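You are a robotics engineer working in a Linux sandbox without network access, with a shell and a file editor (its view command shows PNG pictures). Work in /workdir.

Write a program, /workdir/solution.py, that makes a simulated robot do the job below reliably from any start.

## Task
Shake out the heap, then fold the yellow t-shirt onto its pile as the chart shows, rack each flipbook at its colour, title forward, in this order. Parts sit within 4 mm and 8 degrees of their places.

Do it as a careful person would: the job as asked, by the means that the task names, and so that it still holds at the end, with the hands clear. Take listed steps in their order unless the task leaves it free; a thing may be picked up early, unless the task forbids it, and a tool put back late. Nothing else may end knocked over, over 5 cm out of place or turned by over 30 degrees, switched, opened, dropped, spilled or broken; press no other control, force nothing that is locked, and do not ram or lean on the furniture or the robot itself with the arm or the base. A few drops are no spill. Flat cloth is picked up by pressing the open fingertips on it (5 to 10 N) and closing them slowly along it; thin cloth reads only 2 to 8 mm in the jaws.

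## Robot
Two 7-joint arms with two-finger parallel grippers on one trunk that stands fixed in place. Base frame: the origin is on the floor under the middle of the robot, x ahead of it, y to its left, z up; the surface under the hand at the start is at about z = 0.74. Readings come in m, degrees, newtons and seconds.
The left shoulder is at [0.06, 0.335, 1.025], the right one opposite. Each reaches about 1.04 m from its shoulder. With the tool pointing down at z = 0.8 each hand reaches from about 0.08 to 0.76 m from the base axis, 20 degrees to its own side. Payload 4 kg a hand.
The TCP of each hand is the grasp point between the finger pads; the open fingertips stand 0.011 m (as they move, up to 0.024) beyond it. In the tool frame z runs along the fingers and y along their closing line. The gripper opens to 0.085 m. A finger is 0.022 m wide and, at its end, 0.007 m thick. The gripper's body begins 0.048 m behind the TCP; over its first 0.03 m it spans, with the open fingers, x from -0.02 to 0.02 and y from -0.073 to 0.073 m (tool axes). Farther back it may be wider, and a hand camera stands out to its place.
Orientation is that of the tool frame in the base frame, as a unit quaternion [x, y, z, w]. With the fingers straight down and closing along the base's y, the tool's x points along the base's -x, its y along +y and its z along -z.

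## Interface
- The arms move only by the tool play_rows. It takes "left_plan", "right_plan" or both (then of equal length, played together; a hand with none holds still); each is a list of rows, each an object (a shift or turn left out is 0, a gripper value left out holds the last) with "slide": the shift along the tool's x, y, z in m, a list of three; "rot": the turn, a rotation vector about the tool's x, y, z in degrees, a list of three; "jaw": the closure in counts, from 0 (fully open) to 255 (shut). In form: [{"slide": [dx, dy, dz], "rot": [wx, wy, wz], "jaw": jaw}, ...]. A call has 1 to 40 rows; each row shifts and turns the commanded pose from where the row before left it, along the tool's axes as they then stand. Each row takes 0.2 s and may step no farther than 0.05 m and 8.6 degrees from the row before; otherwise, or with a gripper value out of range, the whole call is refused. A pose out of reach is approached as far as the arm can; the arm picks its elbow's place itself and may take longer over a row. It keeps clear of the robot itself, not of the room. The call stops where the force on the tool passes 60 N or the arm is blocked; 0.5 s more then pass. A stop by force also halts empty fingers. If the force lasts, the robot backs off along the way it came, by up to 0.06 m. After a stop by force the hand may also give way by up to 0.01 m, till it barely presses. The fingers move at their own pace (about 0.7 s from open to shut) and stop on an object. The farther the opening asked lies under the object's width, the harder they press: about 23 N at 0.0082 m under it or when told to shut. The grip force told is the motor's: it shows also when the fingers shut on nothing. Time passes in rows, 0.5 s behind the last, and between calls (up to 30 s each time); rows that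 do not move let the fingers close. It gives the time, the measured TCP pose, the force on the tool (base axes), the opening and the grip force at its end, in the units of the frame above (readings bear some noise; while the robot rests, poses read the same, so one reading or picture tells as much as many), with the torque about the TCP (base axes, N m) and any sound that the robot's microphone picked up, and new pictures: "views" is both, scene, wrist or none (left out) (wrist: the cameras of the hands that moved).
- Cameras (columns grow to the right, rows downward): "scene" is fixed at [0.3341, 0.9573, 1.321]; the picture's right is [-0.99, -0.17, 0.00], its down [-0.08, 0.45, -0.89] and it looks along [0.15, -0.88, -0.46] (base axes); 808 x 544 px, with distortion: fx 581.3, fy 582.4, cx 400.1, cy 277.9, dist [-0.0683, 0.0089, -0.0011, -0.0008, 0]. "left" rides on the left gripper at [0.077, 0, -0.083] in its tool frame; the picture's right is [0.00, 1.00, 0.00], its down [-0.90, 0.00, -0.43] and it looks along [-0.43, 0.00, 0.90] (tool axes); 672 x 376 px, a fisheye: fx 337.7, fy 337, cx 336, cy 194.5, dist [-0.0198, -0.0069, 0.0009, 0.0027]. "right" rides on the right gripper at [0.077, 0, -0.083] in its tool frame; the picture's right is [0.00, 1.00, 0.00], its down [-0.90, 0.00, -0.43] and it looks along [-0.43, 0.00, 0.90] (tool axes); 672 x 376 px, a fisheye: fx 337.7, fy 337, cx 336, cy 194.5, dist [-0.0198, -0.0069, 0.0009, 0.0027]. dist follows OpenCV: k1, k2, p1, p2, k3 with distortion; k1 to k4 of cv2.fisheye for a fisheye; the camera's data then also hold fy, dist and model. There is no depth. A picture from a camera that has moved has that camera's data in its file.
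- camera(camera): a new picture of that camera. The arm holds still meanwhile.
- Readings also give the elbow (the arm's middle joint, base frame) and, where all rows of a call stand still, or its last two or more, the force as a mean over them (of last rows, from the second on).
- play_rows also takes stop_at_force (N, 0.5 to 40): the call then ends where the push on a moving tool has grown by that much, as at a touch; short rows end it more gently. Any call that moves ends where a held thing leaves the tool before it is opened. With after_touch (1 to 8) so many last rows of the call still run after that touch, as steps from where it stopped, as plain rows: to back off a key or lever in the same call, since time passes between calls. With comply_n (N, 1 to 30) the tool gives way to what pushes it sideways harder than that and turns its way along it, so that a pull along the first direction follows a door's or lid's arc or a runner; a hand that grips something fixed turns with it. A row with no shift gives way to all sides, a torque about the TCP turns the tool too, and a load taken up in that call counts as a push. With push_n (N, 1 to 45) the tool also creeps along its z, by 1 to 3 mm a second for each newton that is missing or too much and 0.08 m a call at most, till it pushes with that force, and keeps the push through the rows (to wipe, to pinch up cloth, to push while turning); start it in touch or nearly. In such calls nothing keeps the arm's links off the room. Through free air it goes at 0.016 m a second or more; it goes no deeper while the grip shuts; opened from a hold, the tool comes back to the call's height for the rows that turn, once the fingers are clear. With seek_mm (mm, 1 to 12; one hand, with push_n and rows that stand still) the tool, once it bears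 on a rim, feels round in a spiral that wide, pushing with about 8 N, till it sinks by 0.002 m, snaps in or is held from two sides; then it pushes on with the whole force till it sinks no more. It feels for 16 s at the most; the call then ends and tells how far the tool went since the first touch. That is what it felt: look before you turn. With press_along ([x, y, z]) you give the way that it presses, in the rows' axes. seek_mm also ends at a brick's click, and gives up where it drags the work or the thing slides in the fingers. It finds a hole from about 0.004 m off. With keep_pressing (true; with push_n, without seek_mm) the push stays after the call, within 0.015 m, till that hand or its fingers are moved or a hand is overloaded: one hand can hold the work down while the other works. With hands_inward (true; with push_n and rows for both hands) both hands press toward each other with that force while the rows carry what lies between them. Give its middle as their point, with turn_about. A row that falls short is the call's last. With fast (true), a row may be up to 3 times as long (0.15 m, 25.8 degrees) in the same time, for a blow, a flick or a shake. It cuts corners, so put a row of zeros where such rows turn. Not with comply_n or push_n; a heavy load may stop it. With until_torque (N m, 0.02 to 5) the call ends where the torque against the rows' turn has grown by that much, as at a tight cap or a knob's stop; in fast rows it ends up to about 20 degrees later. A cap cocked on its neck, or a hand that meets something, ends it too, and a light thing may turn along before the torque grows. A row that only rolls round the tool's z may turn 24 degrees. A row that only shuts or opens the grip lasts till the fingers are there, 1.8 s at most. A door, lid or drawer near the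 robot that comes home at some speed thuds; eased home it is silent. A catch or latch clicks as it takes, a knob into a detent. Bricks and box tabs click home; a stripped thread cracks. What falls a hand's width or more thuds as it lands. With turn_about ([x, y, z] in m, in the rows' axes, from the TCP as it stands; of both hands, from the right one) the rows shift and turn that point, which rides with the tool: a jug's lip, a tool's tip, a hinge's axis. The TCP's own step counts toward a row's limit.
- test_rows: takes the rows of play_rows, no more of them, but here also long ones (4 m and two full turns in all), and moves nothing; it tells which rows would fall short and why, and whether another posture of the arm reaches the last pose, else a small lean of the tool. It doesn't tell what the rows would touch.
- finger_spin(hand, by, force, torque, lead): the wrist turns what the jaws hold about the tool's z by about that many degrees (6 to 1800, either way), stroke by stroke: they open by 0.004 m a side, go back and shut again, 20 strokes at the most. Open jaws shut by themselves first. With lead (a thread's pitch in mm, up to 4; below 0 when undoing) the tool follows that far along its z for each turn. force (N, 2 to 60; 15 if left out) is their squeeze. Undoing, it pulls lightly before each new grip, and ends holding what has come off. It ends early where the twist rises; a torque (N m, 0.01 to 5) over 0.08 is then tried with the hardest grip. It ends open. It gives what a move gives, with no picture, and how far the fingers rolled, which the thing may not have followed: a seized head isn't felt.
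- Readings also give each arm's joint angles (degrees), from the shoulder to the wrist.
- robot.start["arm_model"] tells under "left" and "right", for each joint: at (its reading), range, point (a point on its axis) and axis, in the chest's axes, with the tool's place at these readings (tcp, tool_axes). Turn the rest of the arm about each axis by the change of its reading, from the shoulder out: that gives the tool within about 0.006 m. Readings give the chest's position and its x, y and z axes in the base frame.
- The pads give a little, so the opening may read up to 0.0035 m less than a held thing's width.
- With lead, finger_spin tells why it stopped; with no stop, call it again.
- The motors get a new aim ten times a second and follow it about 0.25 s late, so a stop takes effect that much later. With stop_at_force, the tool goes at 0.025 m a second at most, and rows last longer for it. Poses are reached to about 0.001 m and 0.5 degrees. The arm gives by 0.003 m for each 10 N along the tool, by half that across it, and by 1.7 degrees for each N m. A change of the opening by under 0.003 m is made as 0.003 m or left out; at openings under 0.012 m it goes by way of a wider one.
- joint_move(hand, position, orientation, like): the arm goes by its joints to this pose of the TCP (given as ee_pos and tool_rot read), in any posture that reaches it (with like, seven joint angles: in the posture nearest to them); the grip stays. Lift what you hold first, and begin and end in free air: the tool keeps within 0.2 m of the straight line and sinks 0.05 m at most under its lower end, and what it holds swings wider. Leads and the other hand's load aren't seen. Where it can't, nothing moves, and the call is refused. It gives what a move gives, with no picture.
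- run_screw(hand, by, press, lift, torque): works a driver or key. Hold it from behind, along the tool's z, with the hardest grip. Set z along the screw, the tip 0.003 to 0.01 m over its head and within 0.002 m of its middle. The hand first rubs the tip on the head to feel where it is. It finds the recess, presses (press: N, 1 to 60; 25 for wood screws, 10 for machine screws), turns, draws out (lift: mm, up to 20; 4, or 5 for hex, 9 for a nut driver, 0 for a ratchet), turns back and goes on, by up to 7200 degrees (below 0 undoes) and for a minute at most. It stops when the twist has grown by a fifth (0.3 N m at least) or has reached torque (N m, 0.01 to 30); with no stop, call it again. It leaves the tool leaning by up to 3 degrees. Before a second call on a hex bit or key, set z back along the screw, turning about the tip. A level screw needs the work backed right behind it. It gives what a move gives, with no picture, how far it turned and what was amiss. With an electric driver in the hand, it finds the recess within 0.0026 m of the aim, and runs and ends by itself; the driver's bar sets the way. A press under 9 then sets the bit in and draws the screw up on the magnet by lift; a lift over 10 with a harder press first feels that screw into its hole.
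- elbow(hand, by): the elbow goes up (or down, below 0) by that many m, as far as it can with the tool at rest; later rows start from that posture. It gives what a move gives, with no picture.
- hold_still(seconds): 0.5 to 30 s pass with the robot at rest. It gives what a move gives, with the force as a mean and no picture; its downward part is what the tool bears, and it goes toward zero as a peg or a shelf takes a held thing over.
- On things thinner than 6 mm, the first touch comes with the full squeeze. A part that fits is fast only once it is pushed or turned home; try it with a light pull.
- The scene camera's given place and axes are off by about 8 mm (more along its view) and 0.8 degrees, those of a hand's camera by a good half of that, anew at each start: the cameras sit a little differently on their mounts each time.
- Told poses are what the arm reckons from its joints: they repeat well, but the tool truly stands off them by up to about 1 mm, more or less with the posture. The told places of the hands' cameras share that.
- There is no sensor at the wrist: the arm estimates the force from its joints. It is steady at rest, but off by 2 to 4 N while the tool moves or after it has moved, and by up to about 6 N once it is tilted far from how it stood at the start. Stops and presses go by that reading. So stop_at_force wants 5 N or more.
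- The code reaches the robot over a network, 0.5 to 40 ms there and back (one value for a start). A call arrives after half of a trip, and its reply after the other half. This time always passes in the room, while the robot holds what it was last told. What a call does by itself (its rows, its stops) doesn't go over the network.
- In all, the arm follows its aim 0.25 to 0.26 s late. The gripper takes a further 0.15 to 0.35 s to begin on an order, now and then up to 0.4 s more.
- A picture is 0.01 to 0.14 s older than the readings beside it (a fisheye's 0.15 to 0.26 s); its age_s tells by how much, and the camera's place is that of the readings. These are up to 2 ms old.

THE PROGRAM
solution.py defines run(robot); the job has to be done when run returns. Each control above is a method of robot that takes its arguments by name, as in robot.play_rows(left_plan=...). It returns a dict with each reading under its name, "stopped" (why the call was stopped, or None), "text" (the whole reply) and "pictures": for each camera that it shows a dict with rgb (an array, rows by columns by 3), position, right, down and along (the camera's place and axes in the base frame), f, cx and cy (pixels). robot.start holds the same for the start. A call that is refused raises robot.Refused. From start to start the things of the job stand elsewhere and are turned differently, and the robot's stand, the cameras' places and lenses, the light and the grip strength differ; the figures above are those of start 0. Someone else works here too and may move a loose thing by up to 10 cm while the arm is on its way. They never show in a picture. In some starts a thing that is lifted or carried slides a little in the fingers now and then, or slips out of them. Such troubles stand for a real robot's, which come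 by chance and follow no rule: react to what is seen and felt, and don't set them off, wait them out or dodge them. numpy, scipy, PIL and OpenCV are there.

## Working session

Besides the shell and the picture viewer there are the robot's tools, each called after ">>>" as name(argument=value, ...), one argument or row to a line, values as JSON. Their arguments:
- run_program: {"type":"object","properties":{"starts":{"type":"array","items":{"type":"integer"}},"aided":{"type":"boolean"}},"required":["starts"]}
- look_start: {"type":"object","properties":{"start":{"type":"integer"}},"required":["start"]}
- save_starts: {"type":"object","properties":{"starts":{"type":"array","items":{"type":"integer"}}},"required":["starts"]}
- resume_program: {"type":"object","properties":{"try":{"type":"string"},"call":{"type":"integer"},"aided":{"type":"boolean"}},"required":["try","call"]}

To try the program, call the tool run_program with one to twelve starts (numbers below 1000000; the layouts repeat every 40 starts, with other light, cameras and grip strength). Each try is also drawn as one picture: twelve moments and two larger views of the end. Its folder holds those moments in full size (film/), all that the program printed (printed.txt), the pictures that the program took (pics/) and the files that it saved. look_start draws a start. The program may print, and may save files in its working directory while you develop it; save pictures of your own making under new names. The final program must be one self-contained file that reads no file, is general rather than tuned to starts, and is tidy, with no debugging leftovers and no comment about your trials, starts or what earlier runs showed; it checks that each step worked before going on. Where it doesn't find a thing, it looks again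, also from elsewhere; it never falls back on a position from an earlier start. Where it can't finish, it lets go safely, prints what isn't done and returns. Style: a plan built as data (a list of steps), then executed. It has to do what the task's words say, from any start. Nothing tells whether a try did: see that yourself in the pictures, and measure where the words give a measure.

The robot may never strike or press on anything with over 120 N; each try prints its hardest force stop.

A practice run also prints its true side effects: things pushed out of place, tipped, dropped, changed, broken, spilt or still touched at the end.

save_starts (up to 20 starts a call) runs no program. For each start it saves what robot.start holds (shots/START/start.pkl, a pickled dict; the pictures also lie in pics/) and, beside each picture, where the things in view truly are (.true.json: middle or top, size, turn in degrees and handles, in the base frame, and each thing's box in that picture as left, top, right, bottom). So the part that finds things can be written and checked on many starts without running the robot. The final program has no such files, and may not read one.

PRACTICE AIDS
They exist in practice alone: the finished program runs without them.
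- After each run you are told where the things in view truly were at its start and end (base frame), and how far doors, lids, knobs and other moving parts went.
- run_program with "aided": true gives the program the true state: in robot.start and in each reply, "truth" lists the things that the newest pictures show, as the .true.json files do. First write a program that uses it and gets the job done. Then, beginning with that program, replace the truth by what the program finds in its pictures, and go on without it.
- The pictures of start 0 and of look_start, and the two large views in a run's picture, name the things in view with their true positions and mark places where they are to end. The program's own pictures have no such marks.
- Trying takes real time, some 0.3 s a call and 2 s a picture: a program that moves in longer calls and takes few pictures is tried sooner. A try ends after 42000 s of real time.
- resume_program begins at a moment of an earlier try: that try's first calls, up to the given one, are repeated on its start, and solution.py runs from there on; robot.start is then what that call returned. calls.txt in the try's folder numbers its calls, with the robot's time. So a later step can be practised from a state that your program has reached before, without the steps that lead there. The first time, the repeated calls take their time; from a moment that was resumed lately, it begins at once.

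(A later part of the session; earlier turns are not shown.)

```bash
cd /workdir; cat src/parts/62_cloth.py src/parts/64_spread.py src/parts/66_fold.py
```

```text
# ---------------------------------------------------------------- handling cloth

HOVER = 0.15
PINCH_JAW = 175


def has_cloth(job, hand):
    return 0.0008 < job.rig.opening(hand) < 0.025


def check_hold(job):
    for hand in job.holding:
        if not has_cloth(job, hand):
            raise Trouble(f"the {hand} hand lost the shirt")


def press_and_pinch(job, hand, point, axes, jaw):
    """Press the open fingertips on the cloth, shut them, and shut them home just above the table."""
    rig = job.rig
    rig.follow({hand: [(*tips_at(point, axes, clear), jaw) for clear in (0.03, 0.004)]})
    rig.call("play_rows", **{hand + "_plan": [{"jaw": jaw}] * 2 + [{"jaw": SHUT}]}, push_n=7,
             press_along=(axes.T @ -UP).tolist())
    rig.aims.pop(hand, None)
    rig.move({hand: rig.shifted(hand, 0.02 * UP)})
    rig.jaws({hand: SHUT})


def pinch(job, grips, jaw=PINCH_JAW, clear=None):
    """Pinch the cloth up at {hand: (point, axes)}: by feel, or with the fingertips `clear` of the table."""
    rig = job.rig
    hovers = {hand: within_reach(hand, point + HOVER * UP, axes, give=0.06) for hand, (point, axes) in grips.items()}
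    for hand in sorted(HANDS, key=lambda hand: abs(job.work.local(rig.pose(hand)[0])[1])):
        if hand in grips:
            rig.travel(hand, *hovers[hand])
        elif hand not in job.holding:
            park(job, hand)
    if clear is not None:
        rig.follow({hand: [(*tips_at(point, axes, above), jaw) for above in (0.05, clear + 0.01, clear)]
                    for hand, (point, axes) in grips.items()})
        rig.jaws({hand: SHUT for hand in grips})
    for hand, (point, axes) in grips.items():
        for width in (min(jaw, 150), 120):
            if clear is None and width > 120 or not has_cloth(job, hand):
                press_and_pinch(job, hand, point, axes, width)
        job.holding.add(hand)
    check_hold(job)


def carry(job, ways, quick=False):
    """Lead the holding hands along their ways and check that the cloth came along."""
    if quick:
        job.rig.dash(ways)
    else:
        job.rig.follow(ways, twist=8.4)
    check_hold(job)


def release(job, away=None, jaw=165):
    """Open the holding hands and draw them up, each first a little along its own way `away`."""
    rig, hands = job.rig, sorted(job.holding)
    job.holding = set()
    rig.jaws({hand: jaw for hand in hands})
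    ways = {}
    for hand in hands:
        aside = away[hand] if away else np.zeros(3)
        rise = max(0.03, TABLE + HOVER + 0.02 - rig.tips(hand)[2])
        top = within_reach(hand, rig.tips(hand) + aside + rise * UP, rig.pose(hand)[1], give=0.1)
        ways[hand] = [rig.shifted(hand, aside + 0.02 * UP), top, (*top, OPEN)]
    rig.follow(ways, step=0.07, twist=16.0, slack=0.03, fast=True)


def abreast(job, stations, toe=0.0):
    """Ways for both hands side by side in the work frame, through (ahead, half their distance, height, lean)."""
    return {hand: [within_reach(hand, job.work.point(ahead, SIDE[hand] * half, TABLE + height),
                                facing(job.work.heading - SIDE[hand] * toe, lean))
                   for ahead, half, height, lean in stations] for hand in HANDS}


def shake(job, stroke, times):
    """Jerk what the hands hold up and down."""
    ways = {}
    for hand in job.holding:
        high = within_reach(hand, job.rig.tips(hand) + stroke * UP, job.rig.pose(hand)[1], give=0.06)
        ways[hand] = ([high] * 2 + [job.rig.pose(hand)] * 2) * times
    carry(job, ways, quick=True)


def grip_toward(hand, point, inward, lean=12):
    """A grip whose fingers lean into the cloth as far as the arm's own direction allows."""
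    heading = bearing(hand, point)
    heading += np.clip(wrap(heading_of(inward) - heading), -20, 20) * (abs(wrap(heading_of(inward) - heading)) < 90)
    return point, facing(heading, lean_for(hand, [point], heading, lean))


def let_go(job):
    """After a trouble: lay down what cloth is held, open the hands and lift them clear."""
    rig = job.rig
    try:
        held = [hand for hand in job.holding if has_cloth(job, hand)]
        if held and max(rig.tips(hand)[2] for hand in held) > TABLE + 0.13:
            middle = np.mean([rig.tips(hand) for hand in job.holding], 0)
            spots = (job.work.point(0.36, 0, max(middle[2], TABLE + 0.3)), job.work.point(0.1, 0, TABLE + 0.07))
            rig.follow({hand: [within_reach(hand, spot + 0.7 * (rig.tips(hand) - middle), facing(0, 20), give=0.1)
                               for spot in spots] for hand in job.holding}, slack=0.05)
            job.last_seen = job.work.point(0.22)
    except Trouble as trouble:
        print(f"The shirt could not be laid down gently: {trouble}")
    job.holding = set()
    for hand in HANDS:
        try:
            if rig.tips(hand)[2] < TABLE + HOVER + 0.03:
                rig.jaws({hand: max(OPEN, int(228 - 2700 * (rig.opening(hand) + 0.012)))})
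                top = within_reach(hand, at_height(rig.tips(hand), TABLE + 0.2), rig.pose(hand)[1], give=0.1)
                rig.move({hand: top}, slack=0.05)
            rig.jaws({hand: OPEN})
        except Trouble as trouble:
            print(f"The {hand} hand could not be drawn back: {trouble}")
# ---------------------------------------------------------------- shaking out and spreading

def heap_tip(shape):
    """A loose end of a bunched shirt: where its long axis comes out toward the left hand."""
    offsets = (shape.inside - shape.centre)[:, :2]
    axis = np.linalg.eigh(np.cov(offsets.T))[1][:, 1]
    axis *= np.sign(axis @ vec(-1.0, 1.0))
    local = Frame(shape.centre, heading_of(axis)).local(shape.outline)
    if shape.area > 0.045 or np.ptp(local[:, 0]) > 0.3:
        return shape.inset(shape.outline[local[:, 0].argmax()], 0.022)
    rim = shape.outline[(np.abs(local[:, 1] + 0.008) < 0.012) & (local[:, 0] > 0)]
    return at_height(rim.mean(0) - 0.012 * unit(rim.mean(0) - shape.centre), TABLE)


def hang_and_lay(job, half):
    """Shake the shirt between both hands and lay it down toward the robot; returns where they let go."""
    rig = job.rig
    lift = {hand: [within_reach(hand, rig.tips(hand) + 0.11 * UP, rig.pose(hand)[1], give=0.04)] for hand in HANDS}
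    hang = abreast(job, [(0.37, half, 0.4, 30)], toe=10)
    lay = abreast(job, [(0.42, half, 0.31, 30), (0.16, half - 0.02, 0.08, 15), (0.085, min(half, 0.18), 0.025, 10)], toe=10)
    carry(job, {hand: lift[hand] + hang[hand] for hand in HANDS})
    shake(job, 0.09, 2)
    carry(job, lay)
    ends = {hand: at_height(rig.tips(hand), TABLE) for hand in HANDS}
    release(job, jaw=140)
    job.last_seen = job.work.point(0.23)
    return ends


def shake_out(job, shape, point):
    """Shake the shirt by one point, drag it out long, and take its far tip in the other hand."""
    rig, work = job.rig, job.work

    def aloft(ahead, left, height, lean):
        spot = work.point(ahead, left, TABLE + height)
        return within_reach("right", spot, facing(bearing("right", spot), lean), give=0.2)

    grip = grip_toward("right", point, shape.centre - point, 15)
    lift = [within_reach("right", point + 0.25 * UP, grip[1], give=0.1), aloft(0.33, -0.05, 0.52, 50)]
    drag = [aloft(0.33, 0.16, 0.48, 45), aloft(0.37, -0.2, 0.09, 15), aloft(0.37, -0.3, 0.045, 15)]
    park(job, "left")
    pinch(job, {"right": grip})
    carry(job, {"right": lift})
    shake(job, 0.11, 2)
    carry(job, {"right": drag})
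    job.last_seen = work.point(0.35, -0.08)
    rig.move({"left": sight("left", work.point(0.32, 0.12, TABLE + 0.42), work.point(0.34, 0.05))},
             step=0.07, twist=14.0, fast=True)
    view = hide_furniture(job, rig.look("left"))
    shapes = yellow_shapes([view], Patch(work.moved(0.35, -0.03), 0.25, 0.33, TABLE + 0.004, 0.002))
    if not shapes:
        raise Trouble("the dragged shirt is not to be seen")
    tip = shapes[0].inset(shapes[0].farthest(rig.tips("right")), 0.024)
    pinch(job, {"left": (tip, facing(bearing("left", tip), lean_for("left", [tip], bearing("left", tip), 10)))})
    return hang_and_lay(job, np.linalg.norm(rig.tips("left") - rig.tips("right")) / 2 + 0.004)


def off_board(job, point):
    """The point, moved to the left as far as the fingers need to clear the pile's board."""
    ahead, left = job.pile.local(point)
    return job.pile.point(ahead, max(left, BESIDE_PILE + 0.004)) if abs(ahead) < 0.17 and left > 0.09 else point


def regrip_cuffs(job, shape, ends):
    """Swap one grip for the free tip on its side, so that the shirt hangs by both cuffs."""
    tip = shape.outline[job.work.local(shape.outline)[:, 0].argmax()]
    hand = "left" if job.work.local(tip)[1] > job.work.local(shape.centre)[1] else "right"
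    kept = shape.inside[np.linalg.norm((shape.inside - ends[OTHER[hand]])[:, :2], axis=1).argmin()]
    tip = shape.farthest(kept) if np.linalg.norm(shape.farthest(kept) - tip) < 0.1 else tip
    points = {hand: shape.inset(tip, 0.024), OTHER[hand]: shape.inset(kept, 0.006)}
    points["right"] = off_board(job, points["right"])
    pinch(job, {hand: grip_toward(hand, point, shape.centre - point) for hand, point in points.items()})
    return hang_and_lay(job, min(np.linalg.norm(points["left"] - points["right"]) + 0.004, CUFF_SPAN) / 2)


def lay_by_hem(job, shape, hem):
    """Lift the shirt by its hem corners, shake it and lay it down away from the robot."""
    grips = {}
    for hand in HANDS:
        local = hem.local(shape.outline)
        ahead, left = local[(local[:, 0] + SIDE[hand] * local[:, 1] - 9 * (local[:, 0] < -0.07)).argmax()]
        point = hem.point(ahead - 0.02, left - SIDE[hand] * 0.02)
        heading = (hem.heading + bearing(hand, point)) / 2
        grips[hand] = point, facing(heading, lean_for(hand, [point], heading, 15))
    half = np.linalg.norm(grips["left"][0] - grips["right"][0]) / 2 + 0.003
    start = np.mean([job.work.local(point)[0] for point, _ in grips.values()])
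    lift = abreast(job, [(start - 0.05, half, 0.12, 15), (0.17, half, 0.46, 15)])
    lay = abreast(job, [(0.0, half, 0.42, 5), (0.32, half, 0.07, 20), (0.415, half, 0.006, 20)])
    pinch(job, grips, clear=0.0015)
    carry(job, lift)
    shake(job, 0.06, 1)
    carry(job, lay)
    release(job)
    job.last_seen = job.work.point(0.2)


def spread_shirt(job):
    """Look, and take the next step toward a shirt that lies flat, face down, with its collar near."""
    ends, hem_lays = None, 0
    for _ in range(10):
        shape = find_shirt(job)
        hem = find_hem(shape, job.work.heading)
        flat = flat_frame(shape, hem) if hem else None
        if flat and shows_print(shape, flat):
            cuff = shape.outline[flat.local(shape.outline)[:, 1].argmax()]
            ends, hem_lays = shake_out(job, shape, shape.inset(cuff, 0.018)), 0
        elif flat and abs(flat.heading - job.work.heading) < 8 and abs(job.work.local(flat.point(0.13))[1]) < 0.022:
            job.shirt, job.edges = flat, {}
            job.sleeves = {side: shape.side_edge(flat, 0.13, side, 0.008) for side in (1, -1)}
            return
        elif hem and hem_lays < 3:
            lay_by_hem(job, shape, hem)
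            ends, hem_lays = None, hem_lays + 1
        elif ends:
            regrip_cuffs(job, shape, ends)
            ends = None
        else:
            ends, hem_lays = shake_out(job, shape, heap_tip(shape)), 0
    raise Trouble("the shirt would not lie flat")
# ---------------------------------------------------------------- folding and stacking

SLEEVE_AT, HEM_OVERLAP = 0.13, 0.022
TWO_HANDED_HEM = False
STROKE = False


def look_at_shirt(job, ahead, height=0.5, z=TABLE + 0.01):
    shape = observe(job, job.shirt.point(ahead), height=height, z=z)
    if shape is None:
        raise Trouble("the shirt is not where it was")
    job.last_seen = shape.centre
    return shape


def side_grip(job, hand, points, lean, turns):
    """The heading and lean of a hand that comes from its own side and reaches all the points, or None."""
    for by in turns:
        heading = job.shirt.heading - SIDE[hand] * by
        needed = lean_for(hand, points, heading, lean)
        if needed <= min(20 + abs(by), 58) or by == turns[-1] and needed < 56:
            return heading, needed
    return None


def side_moves(job, side, sleeve, corner):
    """Share a side between the hands: the far hand takes the hem's corner or, if that is too far, the sleeve."""
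    near, far = HANDS[::side]
    grip = side_grip(job, far, corner, 15, (20, 28, 36))
    if grip:
        return {near: (*sleeve, side_grip(job, near, sleeve, 20, (20,))), far: (*corner, grip)}
    grips = side_grip(job, far, sleeve, 40, (36, 48, 60)), side_grip(job, near, corner, 25, (10,))
    if not all(grips):
        raise Trouble("the hands do not both reach the shirt's side")
    return {far: (*sleeve, grips[0]), near: (*corner, grips[1])}


def fold_over(job, side, moves, clear):
    """Pinch the shirt's side and carry it over in arcs; `moves` gives each hand's start, end and grip."""
    grips, arcs = {}, {}
    for hand, (start, end, (heading, lean)) in moves.items():
        grips[hand] = start, facing(heading, lean)
        arcs[hand] = []
        for share in np.arange(1, 7) / 6:
            height = 0.37 * np.linalg.norm(end - start) * np.sin(np.pi * share) + 0.02 * share
            spot = (start + end) / 2 + (start - end) / 2 * np.cos(np.pi * share) + height * UP
            turned = heading + 1.5 * share * (job.shirt.heading - heading)
            arcs[hand].append(within_reach(hand, spot, tilted(facing(turned), heading, lean)))
    pinch(job, grips, clear=clear)
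    carry(job, arcs)
    release(job, {hand: -side * 0.02 * job.shirt.axes[:, 1] for hand in moves}, jaw=185)


def fold_alone(job, side, start, end, lean, clear):
    """Carry one point of a side over, with the hand that reaches it best."""
    leans = {hand: lean_for(hand, [start, end], job.shirt.heading, lean) for hand in HANDS}
    hand = min(HANDS, key=lambda hand: leans[hand] - 15 * (SIDE[hand] == side))
    fold_over(job, side, {hand: (start, end, (job.shirt.heading, leans[hand]))}, clear)


def room_beside(job, side):
    """How far from the shirt's middle a hand can pinch a sleeve, clear of the books or the pile's board."""
    spot = job.shirt.point(SLEEVE_AT)
    if side > 0:
        return -job.rack.local(spot)[1] - 0.07 - 0.082
    return job.pile.local(spot)[1] - BESIDE_PILE


def fold_side(job, side):
    """Fold one side in by its sleeve and its hem corner, both at once."""
    shirt = job.shirt
    wanted = np.clip(2 * FOLDED_HALF - job.edges.get(-side, FOLDED_HALF), 0.082, 0.1)
    shape = look_at_shirt(job, 0.21)
    start = min(job.sleeves[side] - 0.008, room_beside(job, side), 0.2)
    sleeve = [shirt.point(SLEEVE_AT, side * across) for across in (start, 2 * (wanted + 0.008) - start)]
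    hem_at = shape.end_edge(shirt, side * 0.125, 1) - 0.02
    tucked = shirt.point(hem_at - 0.014, -side * HEM_OVERLAP)
    corner = [shirt.point(hem_at, side * (shape.side_edge(shirt, hem_at, side) - 0.01)), tucked]
    print("side grips", [move[2] for move in side_moves(job, side, sleeve, corner).values()])
    fold_over(job, side, side_moves(job, side, sleeve, corner), 0.0015)
    for tucks in range(3):
        shape = look_at_shirt(job, 0.21)
        edges = [shape.side_edge(shirt, at, side) for at in (0.07, 0.13, 0.22, 0.31, hem_at)]
        print("edges", side, round(start, 3), round(wanted, 3), np.round(edges, 3))
        if max(edges[:2]) > wanted + 0.022:
            raise Trouble("the sleeve did not fold in")
        if edges[-1] < wanted and max(edges) < wanted + 0.022:
            job.edges[side] = np.median(edges[:3])
            return
        if tucks < 2:
            across = min(2 * edges[-1] - BODY_HALF + 0.008, edges[-1] - 0.008)
            fold_alone(job, side, shirt.point(hem_at, side * across), tucked, 20, 0.0025)
    raise Trouble("the hem's corner would not fold in")


def fold_hem(job):
    """Take the hem where the side flaps lie on it and lay it down below the collar, turning it over."""
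    shape, shirt = look_at_shirt(job, 0.21), job.shirt
    collar, hem = shape.end_edge(shirt, 0.0, -1, 0.07), shape.end_edge(shirt, 0.0, 1, 0.04)
    start = hem - 0.019
    end = collar + 2 * (FOLDED_LONG + 0.004) - (hem - collar) + 0.019
    first = (shape.side_edge(shirt, start - 0.011, 1) - shape.side_edge(shirt, start - 0.011, -1)) / 2
    last = (job.edges[1] - job.edges[-1]) / 2
    hands = HANDS if TWO_HANDED_HEM else [min(HANDS, key=lambda hand: abs(bearing(hand, shirt.point(start)) + SIDE[hand] * 35))]
    offset, lean = (0.045, 40) if TWO_HANDED_HEM else (0.0, 20)
    grips, arcs = {}, {}
    for hand in hands:
        side = SIDE[hand]
        point, heading = shirt.point(start, first + side * offset), shirt.heading - side * 45
        grips[hand] = point, facing(heading, lean_for(hand, [point], heading, lean))
        arcs[hand] = []
        for share in vec(25, 50, 75, 100, 125, 150, 165, 180) / 180:
            ahead = (start + end) / 2 + (start - end) / 2 * np.cos(np.pi * share)
            height = 0.4 * (start - end) * np.sin(np.pi * share) + 0.03 * share
            axes = tilted(facing(heading - side * 75 * share), heading - side * 40 * min(1, 1.5 * share), lean)
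            spot = shirt.point(ahead, first + (last - first) * share + side * offset, TABLE + height)
            arcs[hand].append(within_reach(hand, spot, axes))
    pinch(job, grips, jaw=125, clear=0.003)
    carry(job, arcs)
    release(job, {hand: shirt.axes @ vec(-0.02, 0, 0) for hand in hands}, jaw=175)


def stack_shirt(job):
    """Lift the folded shirt by the corners of its fold and lay it, turned over, on the pile."""
    shape = look_at_shirt(job, 0.12, 0.4, TABLE + 0.02)
    packet, length, width = box_of(shape, job.shirt.heading)
    print("packet", packet.origin, packet.heading, length, width, shape.area / length / width)
    if abs(length - FOLDED_LONG) > 0.03 or abs(width - 2 * FOLDED_HALF) > 0.03:
        raise Trouble("the folded shirt is not of the chart's size")
    points = {}
    for hand, side in SIDE.items():
        across = side * (shape.side_edge(packet, length / 2 - 0.035, side) - 0.026)
        points[hand] = packet.point(shape.end_edge(packet, across, 1) - 0.011, across)
    half = np.linalg.norm(points["left"] - points["right"]) / 2 + 0.001
    fold = Frame((points["left"] + points["right"]) / 2, packet.heading)
    splay = {"left": 28, "right": 24}

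    def both(frame, ahead, z):
        return {hand: within_reach(hand, frame.point(ahead, side * half, z),
                                   facing(frame.heading - side * 90, splay[hand])) for hand, side in SIDE.items()}

    pile, reach = job.pile, length / 2
    cruise = PILE_TOP + length + 0.02
    lift = [both(fold, -0.03, TABLE + 0.08), both(fold, -0.1, TABLE + 0.17), both(fold, -0.13, cruise)]
    lay = [both(pile, reach + 0.025, cruise), both(pile, reach + 0.025, cruise),
           both(pile, reach + 0.025, PILE_TOP + length - 0.012), both(pile, reach - 0.025, PILE_TOP + length - 0.067),
           both(pile, 0.065 - reach, PILE_TOP + 0.045), both(pile, 0.017 - reach, PILE_TOP + 0.014)]
    grips = {}
    for hand, side in SIDE.items():
        heading = packet.heading - side * 90
        grips[hand] = points[hand], facing(heading, lean_for(hand, [points[hand]], heading, splay[hand]))
    pinch(job, grips, jaw=140, clear=0.004)
    carry(job, {hand: [station[hand] for station in lift + lay[:2]] for hand in HANDS})
    job.rig.follow({hand: [station[hand] for station in lay[2:]] for hand in HANDS}, step=0.035)
    check_hold(job)
    release(job, {hand: pile.axes @ (vec(-0.04, 0, -0.008) if STROKE else vec(-0.012, SIDE[hand] * 0.005, 0)) for hand in HANDS}, jaw=160)
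    park(job, "left")
    shape = look_at_pile(job, pile, PILE_TOP + 0.01)
    local = pile.local(shape.outline)
    print("stacked", local.min(0), local.max(0))
```

```bash
cd /workdir; cat src/parts/70_books.py src/parts/90_plan.py src/hook.py src/dry.py src/build.py; cat runs/022_start7/solution.py; python3 tmp/tab.py
```

```text
# ---------------------------------------------------------------- racking the books

BOOK_JAW, BOOK_GRIP_DEPTH = 48, 0.012


def pocket_of(job, slot):
    """The frame of a pocket and the height of its floor."""
    ahead, left, dot_z = DOTS[slot]
    return job.rack.moved(ahead + DOT_TO_POCKET, left), dot_z - 0.001


def filled_pockets(job):
    """Look down on the rack, bring its place up to date and tell which pockets hold their books."""
    view = look_down(job, "left", job.rack.moved(0.02), 0.37)
    measured = measure_rack(view, job.rack)
    if measured:
        job.rack = measured[0]
    pockets = [pocket_of(job, slot) for slot in range(len(DOTS))]
    return [find_book(view, pocket, (0.012, 0.007), colour, floor + BOOK_TALL) is not None
            for (pocket, floor), colour in zip(pockets, job.colours)]


def find_standing_book(job, slot):
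    for ahead, left in ((-0.15, 0.0), (-0.1, 0.0), (-0.15, -0.12), (-0.15, 0.12)):
        view = look_down(job, "left", job.rack.moved(ahead, left), 0.37)
        book = find_book(view, job.rack.moved(-0.16, left), (0.09, 0.09), job.colours[slot], BOARD_TOP + BOOK_TALL)
        if book:
            return book
    raise Trouble("the book is not to be seen")


def seat_book(job, seat, axes, pocket):
    """Lower the held book into a pocket, trying to either side where it meets the rim."""
    rig = job.rig
    for ahead, left in ((0, 0), (0.004, 0), (-0.004, 0), (0, 0.002), (0, -0.002), (0.009, 0), (-0.009, 0)):
        spot = seat + pocket.axes @ vec(ahead, left, 0)
        rig.move({"left": (spot + (POCKET_DEPTH + 0.012) * UP, axes)}, step=0.03)
        for force in (10, 14):
            rig.move({"left": (spot - 0.002 * UP, axes)}, stop_at_force=force)
            short = rig.pose("left")[0][2] - seat[2]
            print("short", short)
            if short < POCKET_DEPTH / 2:
                return True
        rig.move({"left": rig.shifted("left", 0.008 * UP)})
    return False


def carry_book(job, slot, book):
    rig = job.rig
    pocket, floor = pocket_of(job, slot)
    held = BOOK_TALL - BOOK_GRIP_DEPTH
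    grip, seat = book.point(0, 0, BOARD_TOP + held), pocket.point(0, 0, floor + held)
    cruise = max(BOARD_TOP, floor - 0.02) + BOOK_TALL + 0.015 + held
    lean = lean_for("left", [at_height(seat, cruise - FINGER_TIP)], pocket.heading)
    take, put = facing(book.heading, lean), facing(pocket.heading, lean)
    rig.travel("left", grip + 0.1 * UP, take)
    rig.follow({"left": [(grip + 0.04 * UP, take, BOOK_JAW)] * 2})
    if rig.move({"left": (grip, take)}, stop_at_force=10):
        raise Trouble("the fingers met something beside the book")
    rig.jaws({"left": SHUT})
    if abs(rig.opening("left") - BOOK_WIDE) > 0.006:
        raise Trouble("the book is not in the fingers")
    way = [(grip + 0.025 * UP, take), (at_height(grip, cruise), take), (at_height(seat, cruise), put)]
    rig.follow({"left": way + [(seat + 0.04 * UP, put)]}, step=0.03)
    seated = seat_book(job, seat, put, pocket)
    if not seated:
        rig.follow({"left": way[::-1]}, step=0.03)
        rig.move({"left": (grip, take)}, stop_at_force=12)
    rig.jaws({"left": BOOK_JAW + 12})
    rig.follow({"left": [rig.shifted("left", 0.07 * UP), (*rig.shifted("left", 0.08 * UP), OPEN)]})
    if not seated:
        raise Trouble("the book would not go into its pocket")


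def rack_book(job, slot):
    if not filled_pockets(job)[slot]:
        carry_book(job, slot, find_standing_book(job, slot))


def check_rack(job):
    filled = filled_pockets(job)
    if not all(filled):
        raise Trouble(f"{filled.count(False)} of the pockets lack their books")
# ---------------------------------------------------------------- the plan

def clear_hands(job):
    for hand in HANDS:
        park(job, hand)


# A step is tried up to `tries` times, each time from the step named `again_from`.
Step = namedtuple("Step", "name action needs tries again_from", defaults=(None,))

FIND_RACK, FIND_PILE = "find the rack", "find the pile"
SPREAD = "shake the shirt out and spread it face down"
LEFT_IN, RIGHT_IN, HEM_UP = "fold the left side in", "fold the right side in", "fold the hem up"
BOOKS = [f"rack the book of pocket {slot + 1}" for slot in range(len(DOTS))]

PLAN = [
    Step(FIND_RACK, survey_rack, None, 2),
    Step(FIND_PILE, survey_pile, FIND_RACK, 2),
    Step(SPREAD, spread_shirt, FIND_PILE, 4),
    Step(LEFT_IN, partial(fold_side, side=1), SPREAD, 3, SPREAD),
    Step(RIGHT_IN, partial(fold_side, side=-1), LEFT_IN, 3, SPREAD),
    Step(HEM_UP, fold_hem, RIGHT_IN, 3, SPREAD),
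    Step("turn the shirt over onto its pile", stack_shirt, HEM_UP, 3, SPREAD),
    *(Step(name, partial(rack_book, slot=slot), FIND_RACK, 4) for slot, name in enumerate(BOOKS)),
    Step("check the rack", check_rack, FIND_RACK, 2, BOOKS[0]),
    Step("take the hands clear", clear_hands, FIND_PILE, 2),
]


def execute(job, plan):
    """Run the steps in order; returns the names of those that are not done."""
    names = [step.name for step in plan]
    done, failures, index = {None}, Counter(), 0
    while index < len(plan):
        step = plan[index]
        index += 1
        done.discard(step.name)
        if step.needs not in done or failures[step.name] >= step.tries:
            continue
        try:
            step.action(job)
            done.add(step.name)
        except Trouble as trouble:
            print(f"Trouble at '{step.name}': {trouble}")
            let_go(job)
            failures[step.name] += 1
            if failures[step.name] < step.tries:
                index = names.index(step.again_from or step.name)
    return [name for name in names if name not in done]


def run(robot):
    undone = execute(Job(robot), PLAN)
    print("Not done: " + "; ".join(undone) if undone else "All steps are done.")
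"""dev logging around main"""
import sys, os, time, builtins, json, pickle, traceback
sys.path.insert(0, '/workdir/src')
import numpy as np, cv2
np.set_printoptions(precision=4, suppress=True, linewidth=200)
import main
from main import *
_log = None
def log(*a):
    global _log
    if _log is None: _log = open('log.txt', 'a')
    builtins.print(*a, file=_log, flush=True)
def start_no(): return int(os.getcwd().split('start')[-1].split('_')[0])
def run_no(): return int(os.path.basename(os.getcwd()).split('_')[0])
N = [0]
def install():
    main.print = log
    inner = main.Rig.call
    def call(self, control, **kw):
        t = time.time(); f = sys._getframe(1); names = []
        while f and len(names) < 5:
            if f.f_code.co_filename.endswith(('main.py', 'solution.py')): names.append(f.f_code.co_name)
            f = f.f_back
        try: out = inner(self, control, **kw)
        except main.Trouble as e:
            log('   REFUSED', control, '<'.join(names), str(e)[:300]); raise
        N[0] += 1
        extra = {k: v for k, v in out.items() if not k.startswith(('left_', 'right_', 'chest', 'left j', 'right j')) and k not in ('text', 'truth', 'pictures', 'time', 'stopped', 'taken')}
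        log(N[0], control, kw.get('camera', ''), '<'.join(names), 't %.1f' % self.state['time'], 'real %.0f' % (time.time() - t), out.get('stopped') or '', extra or '')
        for h in main.HANDS:
            if h + '_plan' in kw or kw.get('hand') == h:
                log('      ', h[0], self.pose(h)[0], 'F', self.state[h + '_ft_force'], 'op', self.state[h + '_opening'], self.state[h + '_gripper_force'], 'q', np.round(self.state[h + '_joint angles']).astype(int).tolist())
        if control == 'camera':
            for t_ in out.get('truth') or []:
                if t_['name'] == 'yellow t-shirt': log('       TRUTH', {k: v for k, v in t_.items() if k not in ('name', 'box')})
        return out
    main.Rig.call = call
def load(path, mount=None):
    d = json.load(open(path[:-4] + '.json')); d['rgb'] = cv2.imread(path)[:, :, ::-1].copy()
    return main.View(d, np.zeros(6) if mount is None else mount)
def truth(s):
    T = []
    for c in ('scene', 'left', 'right'):
        try: d = json.load(open(f'/workdir/shots/{s % 40}/pics/000_{c}.true.json'))
        except OSError: continue
        T += [t for t in d['things'] if not any(u['centre'] == t['centre'] for u in T)]
    return T
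def show(path, ims, cols, flip=True):
    ims = [np.clip(i * (255 if i.dtype == bool else 1), 0, 255).astype(np.uint8) for i in ims]
    if flip: ims = [i[::-1, ::-1] for i in ims]
    import cam; cam.save(path, [np.ascontiguousarray(i) for i in ims], cols)
class TimeUp(Exception): pass
def watch(limit_min, scene=('pinch', 'carry', 'release')):
    """scene pictures after cloth moves, overlays of every shape, and a wall-clock limit"""
    t0 = time.time(); K = [0]
    def wrap_(name):
        f = getattr(main, name)
        def g(job, *a, **k):
            if name == 'pinch' and time.time() - t0 > 60 * limit_min: raise TimeUp()
            try: return f(job, *a, **k)
            finally:
                who = sys._getframe(1).f_code.co_name
                if who != 'shake':
                    rgb = job.rig.call('camera', camera='scene')['pictures']['scene']['rgb']
                    cv2.imwrite('s%03d_%s_%s.jpg' % (N[0], who, name), rgb[:, :, ::-1])
        setattr(main, name, g)
    for n in scene: wrap_(n)
    ys = main.yellow_shapes
    def shapes(views, patch):
        out = ys(views, patch)
        im = views[-1].sample(patch.points)[0].copy()
        for sh in out:
            l = patch.frame.local(sh.outline)
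            im[np.round((l[:, 0] - patch.ahead[0]) / patch.pitch).astype(int), np.round((l[:, 1] - patch.left[0]) / patch.pitch).astype(int)] = (0, 0, 255)
        im = np.clip(im, 0, 255).astype(np.uint8)[::-1, ::-1, ::-1].copy()
        cv2.putText(im, '%d@%d' % (start_no(), N[0]), (3, 14), 0, 0.5, (0, 0, 255), 1)
        cv2.imwrite('o%03d.png' % N[0], im)
        pickle.dump(([dict(v.__dict__) for v in views], (patch.frame.origin, patch.frame.heading, patch.ahead[-1], patch.left[-1], patch.z, patch.pitch)), open('v%03d.pkl' % N[0], 'wb'))
        return out
    main.yellow_shapes = shapes
def save_job(job):
    pickle.dump(dict({k: v for k, v in job.__dict__.items() if k != 'rig'}, mounts=job.rig.mounts), open('job%03d.pkl' % N[0], 'wb'))
def load_job(job, path):
    d = pickle.load(open(path, 'rb')); job.rig.mounts.update(d.pop('mounts')); job.__dict__.update(d)
def stepped(plan):
    def w(st):
        def f(job):
            log('STEP', st.name, N[0]); save_job(job); st.action(job)
        return st._replace(action=f)
    return [w(s) for s in plan]
def reshape(path):
    vs, (o, h, a, l, z, p) = pickle.load(open(path, 'rb')); views = []
    for d in vs: v = main.View.__new__(main.View); v.__dict__.update(d); views.append(v)
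    return views, main.Patch(main.Frame(o, h), a, l, z, p)
"""dry run: synthetic shapes"""
from hook import *
def poly(frame, pts):
    return [frame.point(a, l) for a, l in pts]
def mirror(h): return h + [(a, -l) for a, l in h[::-1]]
def states(job):
    w = job.work
    heap = Frame(job.last_seen, 45)
    S = {}
    S['heap'] = poly(heap, [(0.085*np.cos(t), 0.11*np.sin(t)) for t in np.linspace(0, 2*np.pi, 30)])
    S['strip'] = poly(w, [(0.37,-0.27),(0.45,-0.1),(0.36,0.14),(0.34,0.14),(0.28,-0.1),(0.35,-0.27)])
    S['D'] = poly(w, [(0.08,0.21),(0.28,0.07),(0.3,0.1),(0.4,0.09),(0.35,-0.13),(0.28,-0.22),(0.08,-0.22),(0.1,0)])
    S['S'] = poly(w, mirror([(0.09,0.2),(0.12,0.2),(0.16,0.155),(0.385,0.155)]))
    f = w.moved(0.01, 0, 2)
    half = [(0,.053),(.048,.142),(.13,.2),(.17,.21),(.18,.155),(.425,.153)]
    S['flat'] = poly(f, mirror(half))
    def one(h): return [(0,.053),(.02,.09),(.3,.092),(.425,h)]
    def two(a, b): return poly(f, a + [(x, -y) for x, y in b[::-1]])
    S['l1'], S['l2'] = two(one(0.11), half), two(one(0.064), half)
    S['r1'], S['r2'] = two(one(0.064), one(0.11)), two(one(0.064), one(0.064))
    S['packet'] = poly(f, mirror([(0,.053),(.02,.09),(.226,.092)]))
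    S['stacked'] = poly(job.pile, mirror([(-.112,.09),(.112,.09)]))
    return S
def fake(job, order):
    S = states(job); now = [0]
    def shapes(views, patch):
        l = patch.frame.local(np.array(S[order[now[0]]]))
        cells = np.stack([(l[:,1]-patch.left[0])/patch.pitch, (l[:,0]-patch.ahead[0])/patch.pitch], 1)
        m = np.zeros(patch.points.shape[:2], np.uint8); cv2.fillPoly(m, [np.round(cells).astype(np.int32)], 1)
        return [Shape(patch, m > 0, views)] if m.any() else []
    main.yellow_shapes = shapes; main.has_cloth = lambda job, hand: True; main.shows_print = lambda *a: False
    if not hasattr(main, 'real_pinch'): main.real_pinch = main.pinch
    def pinch(job, grips, *a, **k):
        main.real_pinch(job, grips, *a, **k); now[0] += 1 + (len(grips) == 2 and order[now[0] + 1] in ('l1', 'r1'))
    main.pinch = pinch
ORDER = 'heap strip D S flat l1 l2 r1 r2 packet stacked'.split()
import glob
open('/workdir/src/main.py','w').write('\n\n'.join(open(f).read() for f in sorted(glob.glob('/workdir/src/parts/*.py'))))
import sys; sys.path.insert(0,'/workdir/src')
from dry import *
def run(robot):
    install(); job = Job(robot); rig = job.rig
    try:
        survey_rack(job); survey_pile(job)
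        T = {t['name']: t for t in truth(start_no())}
        log('RACK', job.rack.origin - T['sales rack board']['centre'], 'PILE', job.pile.origin, job.pile.heading, T.get('shirt pile board', {}).get('centre'), T.get('shirt pile board', {}).get('yaw'))
        sh = find_shirt(job); log('heap', sh.centre, sh.area, heap_tip(sh), find_hem(sh, 0))
        real = main.yellow_shapes
        job.last_seen = job.work.point(0.23); fake(job, ORDER[2:])
        main.Rig.look = lambda self, h: sh.views[0]
        shape = find_shirt(job)
        steps = [lambda job: regrip_cuffs(job, shape, {h: job.work.point(0.085, 0.18 * SIDE[h]) for h in HANDS})] + [s.action for s in PLAN[2:7]]
        for st in steps:
            try: st(job)
            except Trouble as e: log('TROUBLE', e); let_go(job)
    except Exception: log(traceback.format_exc())
0 rack [0.495, 0.405] -90.0 heap [0.77, -0.256] rel [ 0.275 -0.661] 0.86 ang -175 pile [0.516, -0.298] [ 0.021 -0.703] -93.0 cam [0.33 0.96 1.32] L [0.46 0.43 1.09] R [ 0.37 -0.04  1.05]
1 rack [0.595, 0.355] -90.0 heap [0.913, -0.327] rel [ 0.318 -0.682] 0.86 ang 164 pile [0.575, -0.346] [-0.02  -0.701] -98.0 cam [0.19 1.2  1.4 ] L [0.46 0.28 1.01] R [ 0.45 -0.09  1.03]
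2 rack [0.395, 0.205] -90.0 heap [0.696, -0.458] rel [ 0.301 -0.663] 0.86 ang -178 pile [0.365, -0.534] [-0.03  -0.739] -92.0 cam [0.04 0.74 1.24] L [0.49 0.24 1.01] R [ 0.49 -0.24  1.03]
3 rack [0.495, 0.305] -90.0 heap [0.831, -0.368] rel [ 0.336 -0.673] 0.86 ang -178 pile [0.466, -0.464] [-0.029 -0.769] -88.0 cam [0.18 1.2  1.36] L [0.41 0.2  1.09] R [ 0.53 -0.13  1.01]
4 rack [0.445, 0.205] -90.0 heap [0.753, -0.478] rel [ 0.308 -0.683] 0.86 ang 177 pile [0, 0] [-0.445 -0.205] 0 cam [ 0.14 -0.99  1.11] L [0.5  0.21 1.03] R [ 0.43 -0.15  1.09]
5 rack [0.545, 0.355] -90.0 heap [0.844, -0.342] rel [ 0.299 -0.697] 0.86 ang -176 pile [0.529, -0.382] [-0.016 -0.737] -88.0 cam [0.3  0.94 1.19] L [0.44 0.33 1.05] R [ 0.52 -0.15  1.01]
6 rack [0.445, 0.355] -90.0 heap [0.756, -0.337] rel [ 0.311 -0.692] 0.86 ang 174 pile [0.442, -0.353] [-0.003 -0.708] -82.0 cam [0.37 0.97 1.24] L [0.45 0.31 1.08] R [ 0.37 -0.04  1.05]
7 rack [0.445, 0.255] -90.0 heap [0.723, -0.424] rel [ 0.278 -0.679] 0.86 ang 164 pile [0.423, -0.424] [-0.022 -0.679] -87.0 cam [ 0.03 -0.84  1.27] L [0.5  0.22 1.02] R [ 0.44 -0.12  1.07]
8 rack [0.445, 0.255] -90.0 heap [0.772, -0.417] rel [ 0.327 -0.672] 0.86 ang -162 pile [0, 0] [-0.445 -0.255] 0 cam [0.22 1.17 1.39] L [0.46 0.28 1.05] R [ 0.44 -0.13  1.08]
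9 rack [0.395, 0.205] -90.0 heap [0.682, -0.485] rel [ 0.287 -0.69 ] 0.86 ang 169 pile [0, 0] [-0.395 -0.205] 0 cam [0.15 0.78 1.23] L [0.42 0.18 1.07] R [ 0.43 -0.17  1.08]
10 rack [0.495, 0.305] -90.0 heap [0.786, -0.368] rel [ 0.291 -0.673] 0.86 ang -173 pile [0.502, -0.456] [ 0.007 -0.761] -87.0 cam [0.18 0.84 1.28] L [0.4  0.23 1.11] R [ 0.52 -0.14  1.03]
11 rack [0.445, 0.255] -90.0 heap [0.74, -0.44] rel [ 0.295 -0.695] 0.86 ang 179 pile [0, 0] [-0.445 -0.255] 0 cam [-0.08  0.7   1.15] L [0.48 0.26 1.05] R [ 0.43 -0.16  1.08]
12 rack [0.445, 0.355] -90.0 heap [0.775, -0.267] rel [ 0.33  -0.622] 0.86 ang 179 pile [0.416, -0.321] [-0.029 -0.676] -85.0 cam [0.25 0.94 1.28] L [0.4  0.36 1.09] R [ 0.53 -0.12  1.02]
13 rack [0.495, 0.305] -90.0 heap [0.819, -0.384] rel [ 0.324 -0.689] 0.86 ang 156 pile [0, 0] [-0.495 -0.305] 0 cam [0.32 1.21 1.47] L [0.48 0.25 1.08] R [ 0.44 -0.14  1.11]
14 rack [0.545, 0.355] -90.0 heap [0.88, -0.279] rel [ 0.335 -0.634] 0.86 ang -172 pile [0.528, -0.34] [-0.017 -0.695] -93.0 cam [0.41 1.01 1.15] L [0.53 0.41 1.05] R [ 0.45 -0.09  1.06]
15 rack [0.595, 0.305] -90.0 heap [0.896, -0.317] rel [ 0.301 -0.622] 0.86 ang 167 pile [0, 0] [-0.595 -0.305] 0 cam [0.06 1.05 1.35] L [0.44 0.32 1.1 ] R [ 0.44 -0.14  1.06]
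16 rack [0.495, 0.305] -90.0 heap [0.779, -0.39] rel [ 0.284 -0.695] 0.86 ang 160 pile [0, 0] [-0.495 -0.305] 0 cam [0.55 1.27 1.3 ] L [0.46 0.29 1.06] R [ 0.45 -0.09  1.09]
17 rack [0.495, 0.305] -90.0 heap [0.831, -0.361] rel [ 0.336 -0.666] 0.86 ang -172 pile [0.511, -0.4] [ 0.016 -0.705] -89.0 cam [0.2  0.88 1.19] L [0.43 0.33 1.11] R [ 0.51 -0.18  1.04]
18 rack [0.495, 0.005] -90.0 heap [0.791, -0.638] rel [ 0.296 -0.643] 0.86 ang 162 pile [0.489, -0.697] [-0.006 -0.702] -101.0 cam [0.23 0.54 1.3 ] L [0.37 0.02 1.01] R [ 0.5  -0.52  1.03]
19 rack [0.545, 0.205] -90.0 heap [0.85, -0.476] rel [ 0.305 -0.681] 0.86 ang 169 pile [0, 0] [-0.545 -0.205] 0 cam [0.4  0.77 1.3 ] L [0.44 0.13 1.08] R [ 0.44 -0.15  1.07]
20 rack [0.595, 0.205] -90.0 heap [0.916, -0.438] rel [ 0.321 -0.643] 0.86 ang -159 pile [0, 0] [-0.595 -0.205] 0 cam [0.33 0.78 1.24] L [0.44 0.14 1.08] R [ 0.43 -0.17  1.07]
21 rack [0.395, 0.205] -90.0 heap [0.714, -0.437] rel [ 0.319 -0.642] 0.86 ang -166 pile [0.375, -0.457] [-0.02  -0.662] -90.0 cam [ 0.18 -0.98  1.1 ] L [0.43 0.16 1.06] R [ 0.49 -0.24  1.05]
22 rack [0.495, 0.355] -90.0 heap [0.782, -0.336] rel [ 0.287 -0.691] 0.86 ang -176 pile [0.488, -0.305] [-0.007 -0.66 ] -79.0 cam [ 0.16 -0.83  1.13] L [0.45 0.31 1.06] R [ 0.45 -0.11  1.11]
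23 rack [0.495, 0.305] -90.0 heap [0.84, -0.33] rel [ 0.345 -0.635] 0.86 ang 156 pile [0, 0] [-0.495 -0.305] 0 cam [0.29 0.92 1.23] L [0.49 0.24 1.07] R [ 0.45 -0.08  1.1 ]
24 rack [0.395, 0.605] -90.0 heap [0.697, -0.028] rel [ 0.302 -0.633] 0.86 ang -169 pile [0.361, -0.073] [-0.034 -0.678] -92.0 cam [-0.28  0.9   1.18] L [0.39 0.59 1.04] R [0.38 0.   1.08]
25 rack [0.395, 0.205] -90.0 heap [0.704, -0.482] rel [ 0.309 -0.687] 0.86 ang 179 pile [0, 0] [-0.395 -0.205] 0 cam [ 0.17 -1.33  1.34] L [0.42 0.18 1.08] R [ 0.49 -0.25  1.07]
26 rack [0.545, 0.355] -90.0 heap [0.872, -0.326] rel [ 0.327 -0.681] 0.86 ang 160 pile [0.563, -0.377] [ 0.018 -0.732] -88.0 cam [0.37 1.31 1.28] L [0.44 0.31 1.07] R [ 0.53 -0.13  1.03]
27 rack [0.495, 0.305] -90.0 heap [0.792, -0.355] rel [ 0.297 -0.66 ] 0.86 ang -159 pile [0.478, -0.403] [-0.017 -0.708] -79.0 cam [ 0.15 -0.83  1.13] L [0.51 0.37 1.02] R [ 0.44 -0.12  1.07]
28 rack [0.545, 0.355] -90.0 heap [0.846, -0.267] rel [ 0.301 -0.622] 0.86 ang 164 pile [0.556, -0.292] [ 0.011 -0.647] -94.0 cam [ 0.74 -0.82  1.11] L [0.47 0.28 1.05] R [ 0.44 -0.12  1.05]
29 rack [0.495, 0.205] -90.0 heap [0.775, -0.456] rel [ 0.28  -0.661] 0.86 ang -175 pile [0.477, -0.515] [-0.018 -0.72 ] -82.0 cam [0.3  0.77 1.29] L [0.42 0.18 1.11] R [ 0.5  -0.21  1.03]
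30 rack [0.445, 0.255] -90.0 heap [0.743, -0.407] rel [ 0.298 -0.662] 0.86 ang -162 pile [0, 0] [-0.445 -0.255] 0 cam [-0.04  0.73  1.15] L [0.47 0.27 1.03] R [ 0.43 -0.16  1.07]
31 rack [0.595, 0.255] -90.0 heap [0.935, -0.409] rel [ 0.34  -0.664] 0.86 ang 168 pile [0, 0] [-0.595 -0.255] 0 cam [0.61 0.88 1.26] L [0.48 0.26 1.05] R [ 0.52 -0.14  1.03]
32 rack [0.445, 0.355] -90.0 heap [0.763, -0.325] rel [ 0.318 -0.68 ] 0.86 ang -178 pile [0.444, -0.366] [-0.001 -0.721] -78.0 cam [-0.08  0.8   1.25] L [0.45 0.31 1.09] R [ 0.45 -0.09  1.06]
33 rack [0.445, 0.155] -90.0 heap [0.746, -0.499] rel [ 0.301 -0.654] 0.86 ang 168 pile [0.446, -0.517] [ 0.001 -0.672] -88.0 cam [0.25 1.86 1.81] L [0.53 0.14 1.02] R [ 0.45 -0.31  1.08]
34 rack [0.445, 0.155] -90.0 heap [0.711, -0.451] rel [ 0.266 -0.606] 0.86 ang 179 pile [0, 0] [-0.445 -0.155] 0 cam [-0.24  0.3   1.3 ] L [0.44 0.13 1.04] R [ 0.49 -0.24  1.06]
35 rack [0.545, 0.405] -90.0 heap [0.893, -0.229] rel [ 0.348 -0.634] 0.86 ang 176 pile [0, 0] [-0.545 -0.405] 0 cam [ 0.02 -1.06  1.13] L [0.5  0.4  1.05] R [ 0.37 -0.04  1.09]
36 rack [0.495, 0.305] -90.0 heap [0.794, -0.391] rel [ 0.299 -0.696] 0.86 ang -172 pile [0, 0] [-0.495 -0.305] 0 cam [0.33 0.88 1.23] L [0.46 0.28 1.09] R [ 0.44 -0.12  1.11]
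37 rack [0.395, 0.705] -90.0 heap [0.724, 0.074] rel [ 0.329 -0.631] 0.86 ang -167 pile [0.376, 0.01] [-0.019 -0.695] -92.0 cam [-0.3   1.46  1.19] L [0.38 0.52 1.02] R [0.37 0.05 1.08]
38 rack [0.495, 0.305] -90.0 heap [0.787, -0.389] rel [ 0.292 -0.694] 0.86 ang 167 pile [0, 0] [-0.495 -0.305] 0 cam [-0.06 -1.14  1.33] L [0.45 0.31 1.07] R [ 0.45 -0.09  1.07]
39 rack [0.395, 0.405] -90.0 heap [0.721, -0.231] rel [ 0.326 -0.636] 0.86 ang 177 pile [0.37, -0.247] [-0.025 -0.652] -85.0 cam [0.46 0.99 1.31] L [0.47 0.43 1.02] R [0.37 0.03 1.08]
```

```bash
cd /workdir; nproc; cat tmp/t6.py; time python3 tmp/t6.py 24 37 18 20 31 7 2>&1 | tail -80
```

```text
2
import sys; sys.path.insert(0,'/workdir/src')
from dry import *
class Refused(Exception): pass
class Fake:
    Refused = Refused
    def __init__(s):
        s.P={h:(vec(0.45,0.3*SIDE[h],1.05),facing(0)) for h in HANDS}; s.t=0; s.start=s.out(); s.warn=[]; s.gap={}
    def out(s):
        o={'time':s.t}
        for h in HANDS:
            o[h+'_ee_pos']=s.P[h][0].tolist(); o[h+'_tool_rot']=Rotation.from_matrix(s.P[h][1]).as_quat().tolist(); o[h+'_opening']=0.003; o[h+'_ft_force']=[0,0,0]
        return o
    def check(s,h):
        q=elbow_up(h,*s.P[h]); st=stretch(h,*s.P[h])
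        if not 0.25<st<0.73 or abs(q[5])>115 or abs(q[6])>172 or abs(q[0])>100:
            f=sys._getframe(1); n=[]
            while f:
                if f.f_code.co_filename.endswith('main.py'): n.append(f.f_code.co_name)
                f=f.f_back
            w=(h,'<'.join(n[2:5]))
            if w not in [x[0] for x in s.warn]: s.warn.append((w,round(st,3),np.round(q).astype(int).tolist()))
    def clear(s):
        pts={}
        for h in HANDS:
            p,a=s.P[h]; w=p-WRIST_TO_TCP*a[:,2]; q=elbow_up(h,p,a); e=SHOULDER[h]+UPPER_ARM*(turn('z',-SIDE[h]*q[0])@turn('y',q[1]))[:,2]
            t=np.linspace(0,1,12)[:,None]; g=p-0.085*a[:,2]
            P=[np.c_[SHOULDER[h]+t*(e-SHOULDER[h]),[0.047]*12],np.c_[e+t*(w-e),[0.045]*12],np.c_[w+t*(g-w),[0.042]*12],np.c_[p+a@CAMERA_PLACE-0.01*a[:,2]+(2*t-1)*0.05*a[:,1],[0.018]*12]]
            pts[h]=np.vstack(P)
        A,B=pts['left'],pts['right']; d=(np.linalg.norm(A[:,None,:3]-B[None,:,:3],axis=2)-A[:,None,3]-B[None,:,3]).min()
        f=sys._getframe(1); n=[]
        while f:
            if f.f_code.co_filename.endswith('main.py'): n.append(f.f_code.co_name)
            f=f.f_back
        s.gap[n[-1]]=min(s.gap.get(n[-1],9),round(float(d),3))
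    def play_rows(s,**k):
        for i in range(max(len(k.get(h+'_plan',[])) for h in HANDS)):
          s.clear()
          for h in HANDS:
            for r in k.get(h+'_plan',[])[i:i+1]:
                p,a=s.P[h]; sl=np.array(r.get('slide',[0,0,0])); ro=np.array(r.get('rot',[0,0,0]))
                m=3 if k.get('fast') else 1
                assert np.linalg.norm(sl)<=0.05*m and np.linalg.norm(ro)<=8.6*m
                s.P[h]=(p+a@sl,a@Rotation.from_rotvec(np.radians(ro)).as_matrix()); s.check(h)
        s.t+=0.5+0.2*max(len(k.get(h+'_plan',[])) for h in HANDS); return s.out()
    def joint_move(s,hand,position,orientation,like):
        s.P[hand]=(np.array(position),Rotation.from_quat(orientation).as_matrix()); s.check(hand); s.t+=2.5; return s.out()
    def hold_still(s,seconds): s.t+=seconds; return s.out()
main.Rig.look=lambda self,h: load('shots/0/pics/000_left.png')
G=[]
main.print=lambda *a: G.append([g and (round(g[0]),g[1]) for g in a[1]]) if a[0]=='side grips' else None
main.TWO_HANDED_HEM=True
piles={20:(0.62,-0.51),31:(0.585,-0.5),19:(0.55,-0.52)}
for s in map(int,sys.argv[1:]) if sys.argv[1:] else range(40):
    T={t['name']:t for t in truth(s)}; k=vec(*T['sales rack board']['centre'])
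    G.clear(); R=Fake(); job=Job(R); job.rack=Frame(k+vec(0.076,0,0))
    job.pile=Frame(vec(*T['shirt pile board']['centre']),T['shirt pile board']['yaw']+90) if 'shirt pile board' in T else Frame(vec(*piles.get(s,k[:2]+vec(0,-0.72))))
    job.last_seen=vec(*T['yellow t-shirt']['centre']); job.work=work_frame(job); fake(job,ORDER)
    try:
        for st in PLAN[2:7]: name=st.name; st.action(job)
        print(s,'ok',list(R.gap.values()),G,[w[0] for w in R.warn if 'fold_hem' not in w[0][1]])
    except Trouble as e: print(s,name,e,list(R.gap.values()),G)
24 ok [0.128, -0.021, 0.004, 0.04] [[(38, 40), (-8, 25)], [(22, 20), (-18, 15)]] []
37 ok [0.119, -0.009, 0.004, 0.05] [[(50, 55), (-8, 25)], [(22, 20), (-18, 15)]] []
18 turn the shirt over onto its pile the left hand cannot reach [ 0.64 -0.66  1.04] [0.146, 0.019, 0.012] [[(-18, 20), (22, 15)], [(-58, 55), (12, 25)]]
20 turn the shirt over onto its pile the left hand cannot reach [ 0.76 -0.44  1.04] [0.132, 0.044, 0.004] [[(-18, 20), (22, 29)], [(-34, 40), (12, 25)]]
31 ok [0.128, 0.059, 0.004, 0.059] [[(-18, 20), (22, 33)], [(-34, 40), (12, 25)]] []
7 ok [0.123, 0.074, 0.004, 0.059] [[(-18, 20), (22, 15)], [(22, 18), (-18, 29)]] []
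real	0m5.690s
user	0m5.698s
sys	0m0.143s
```

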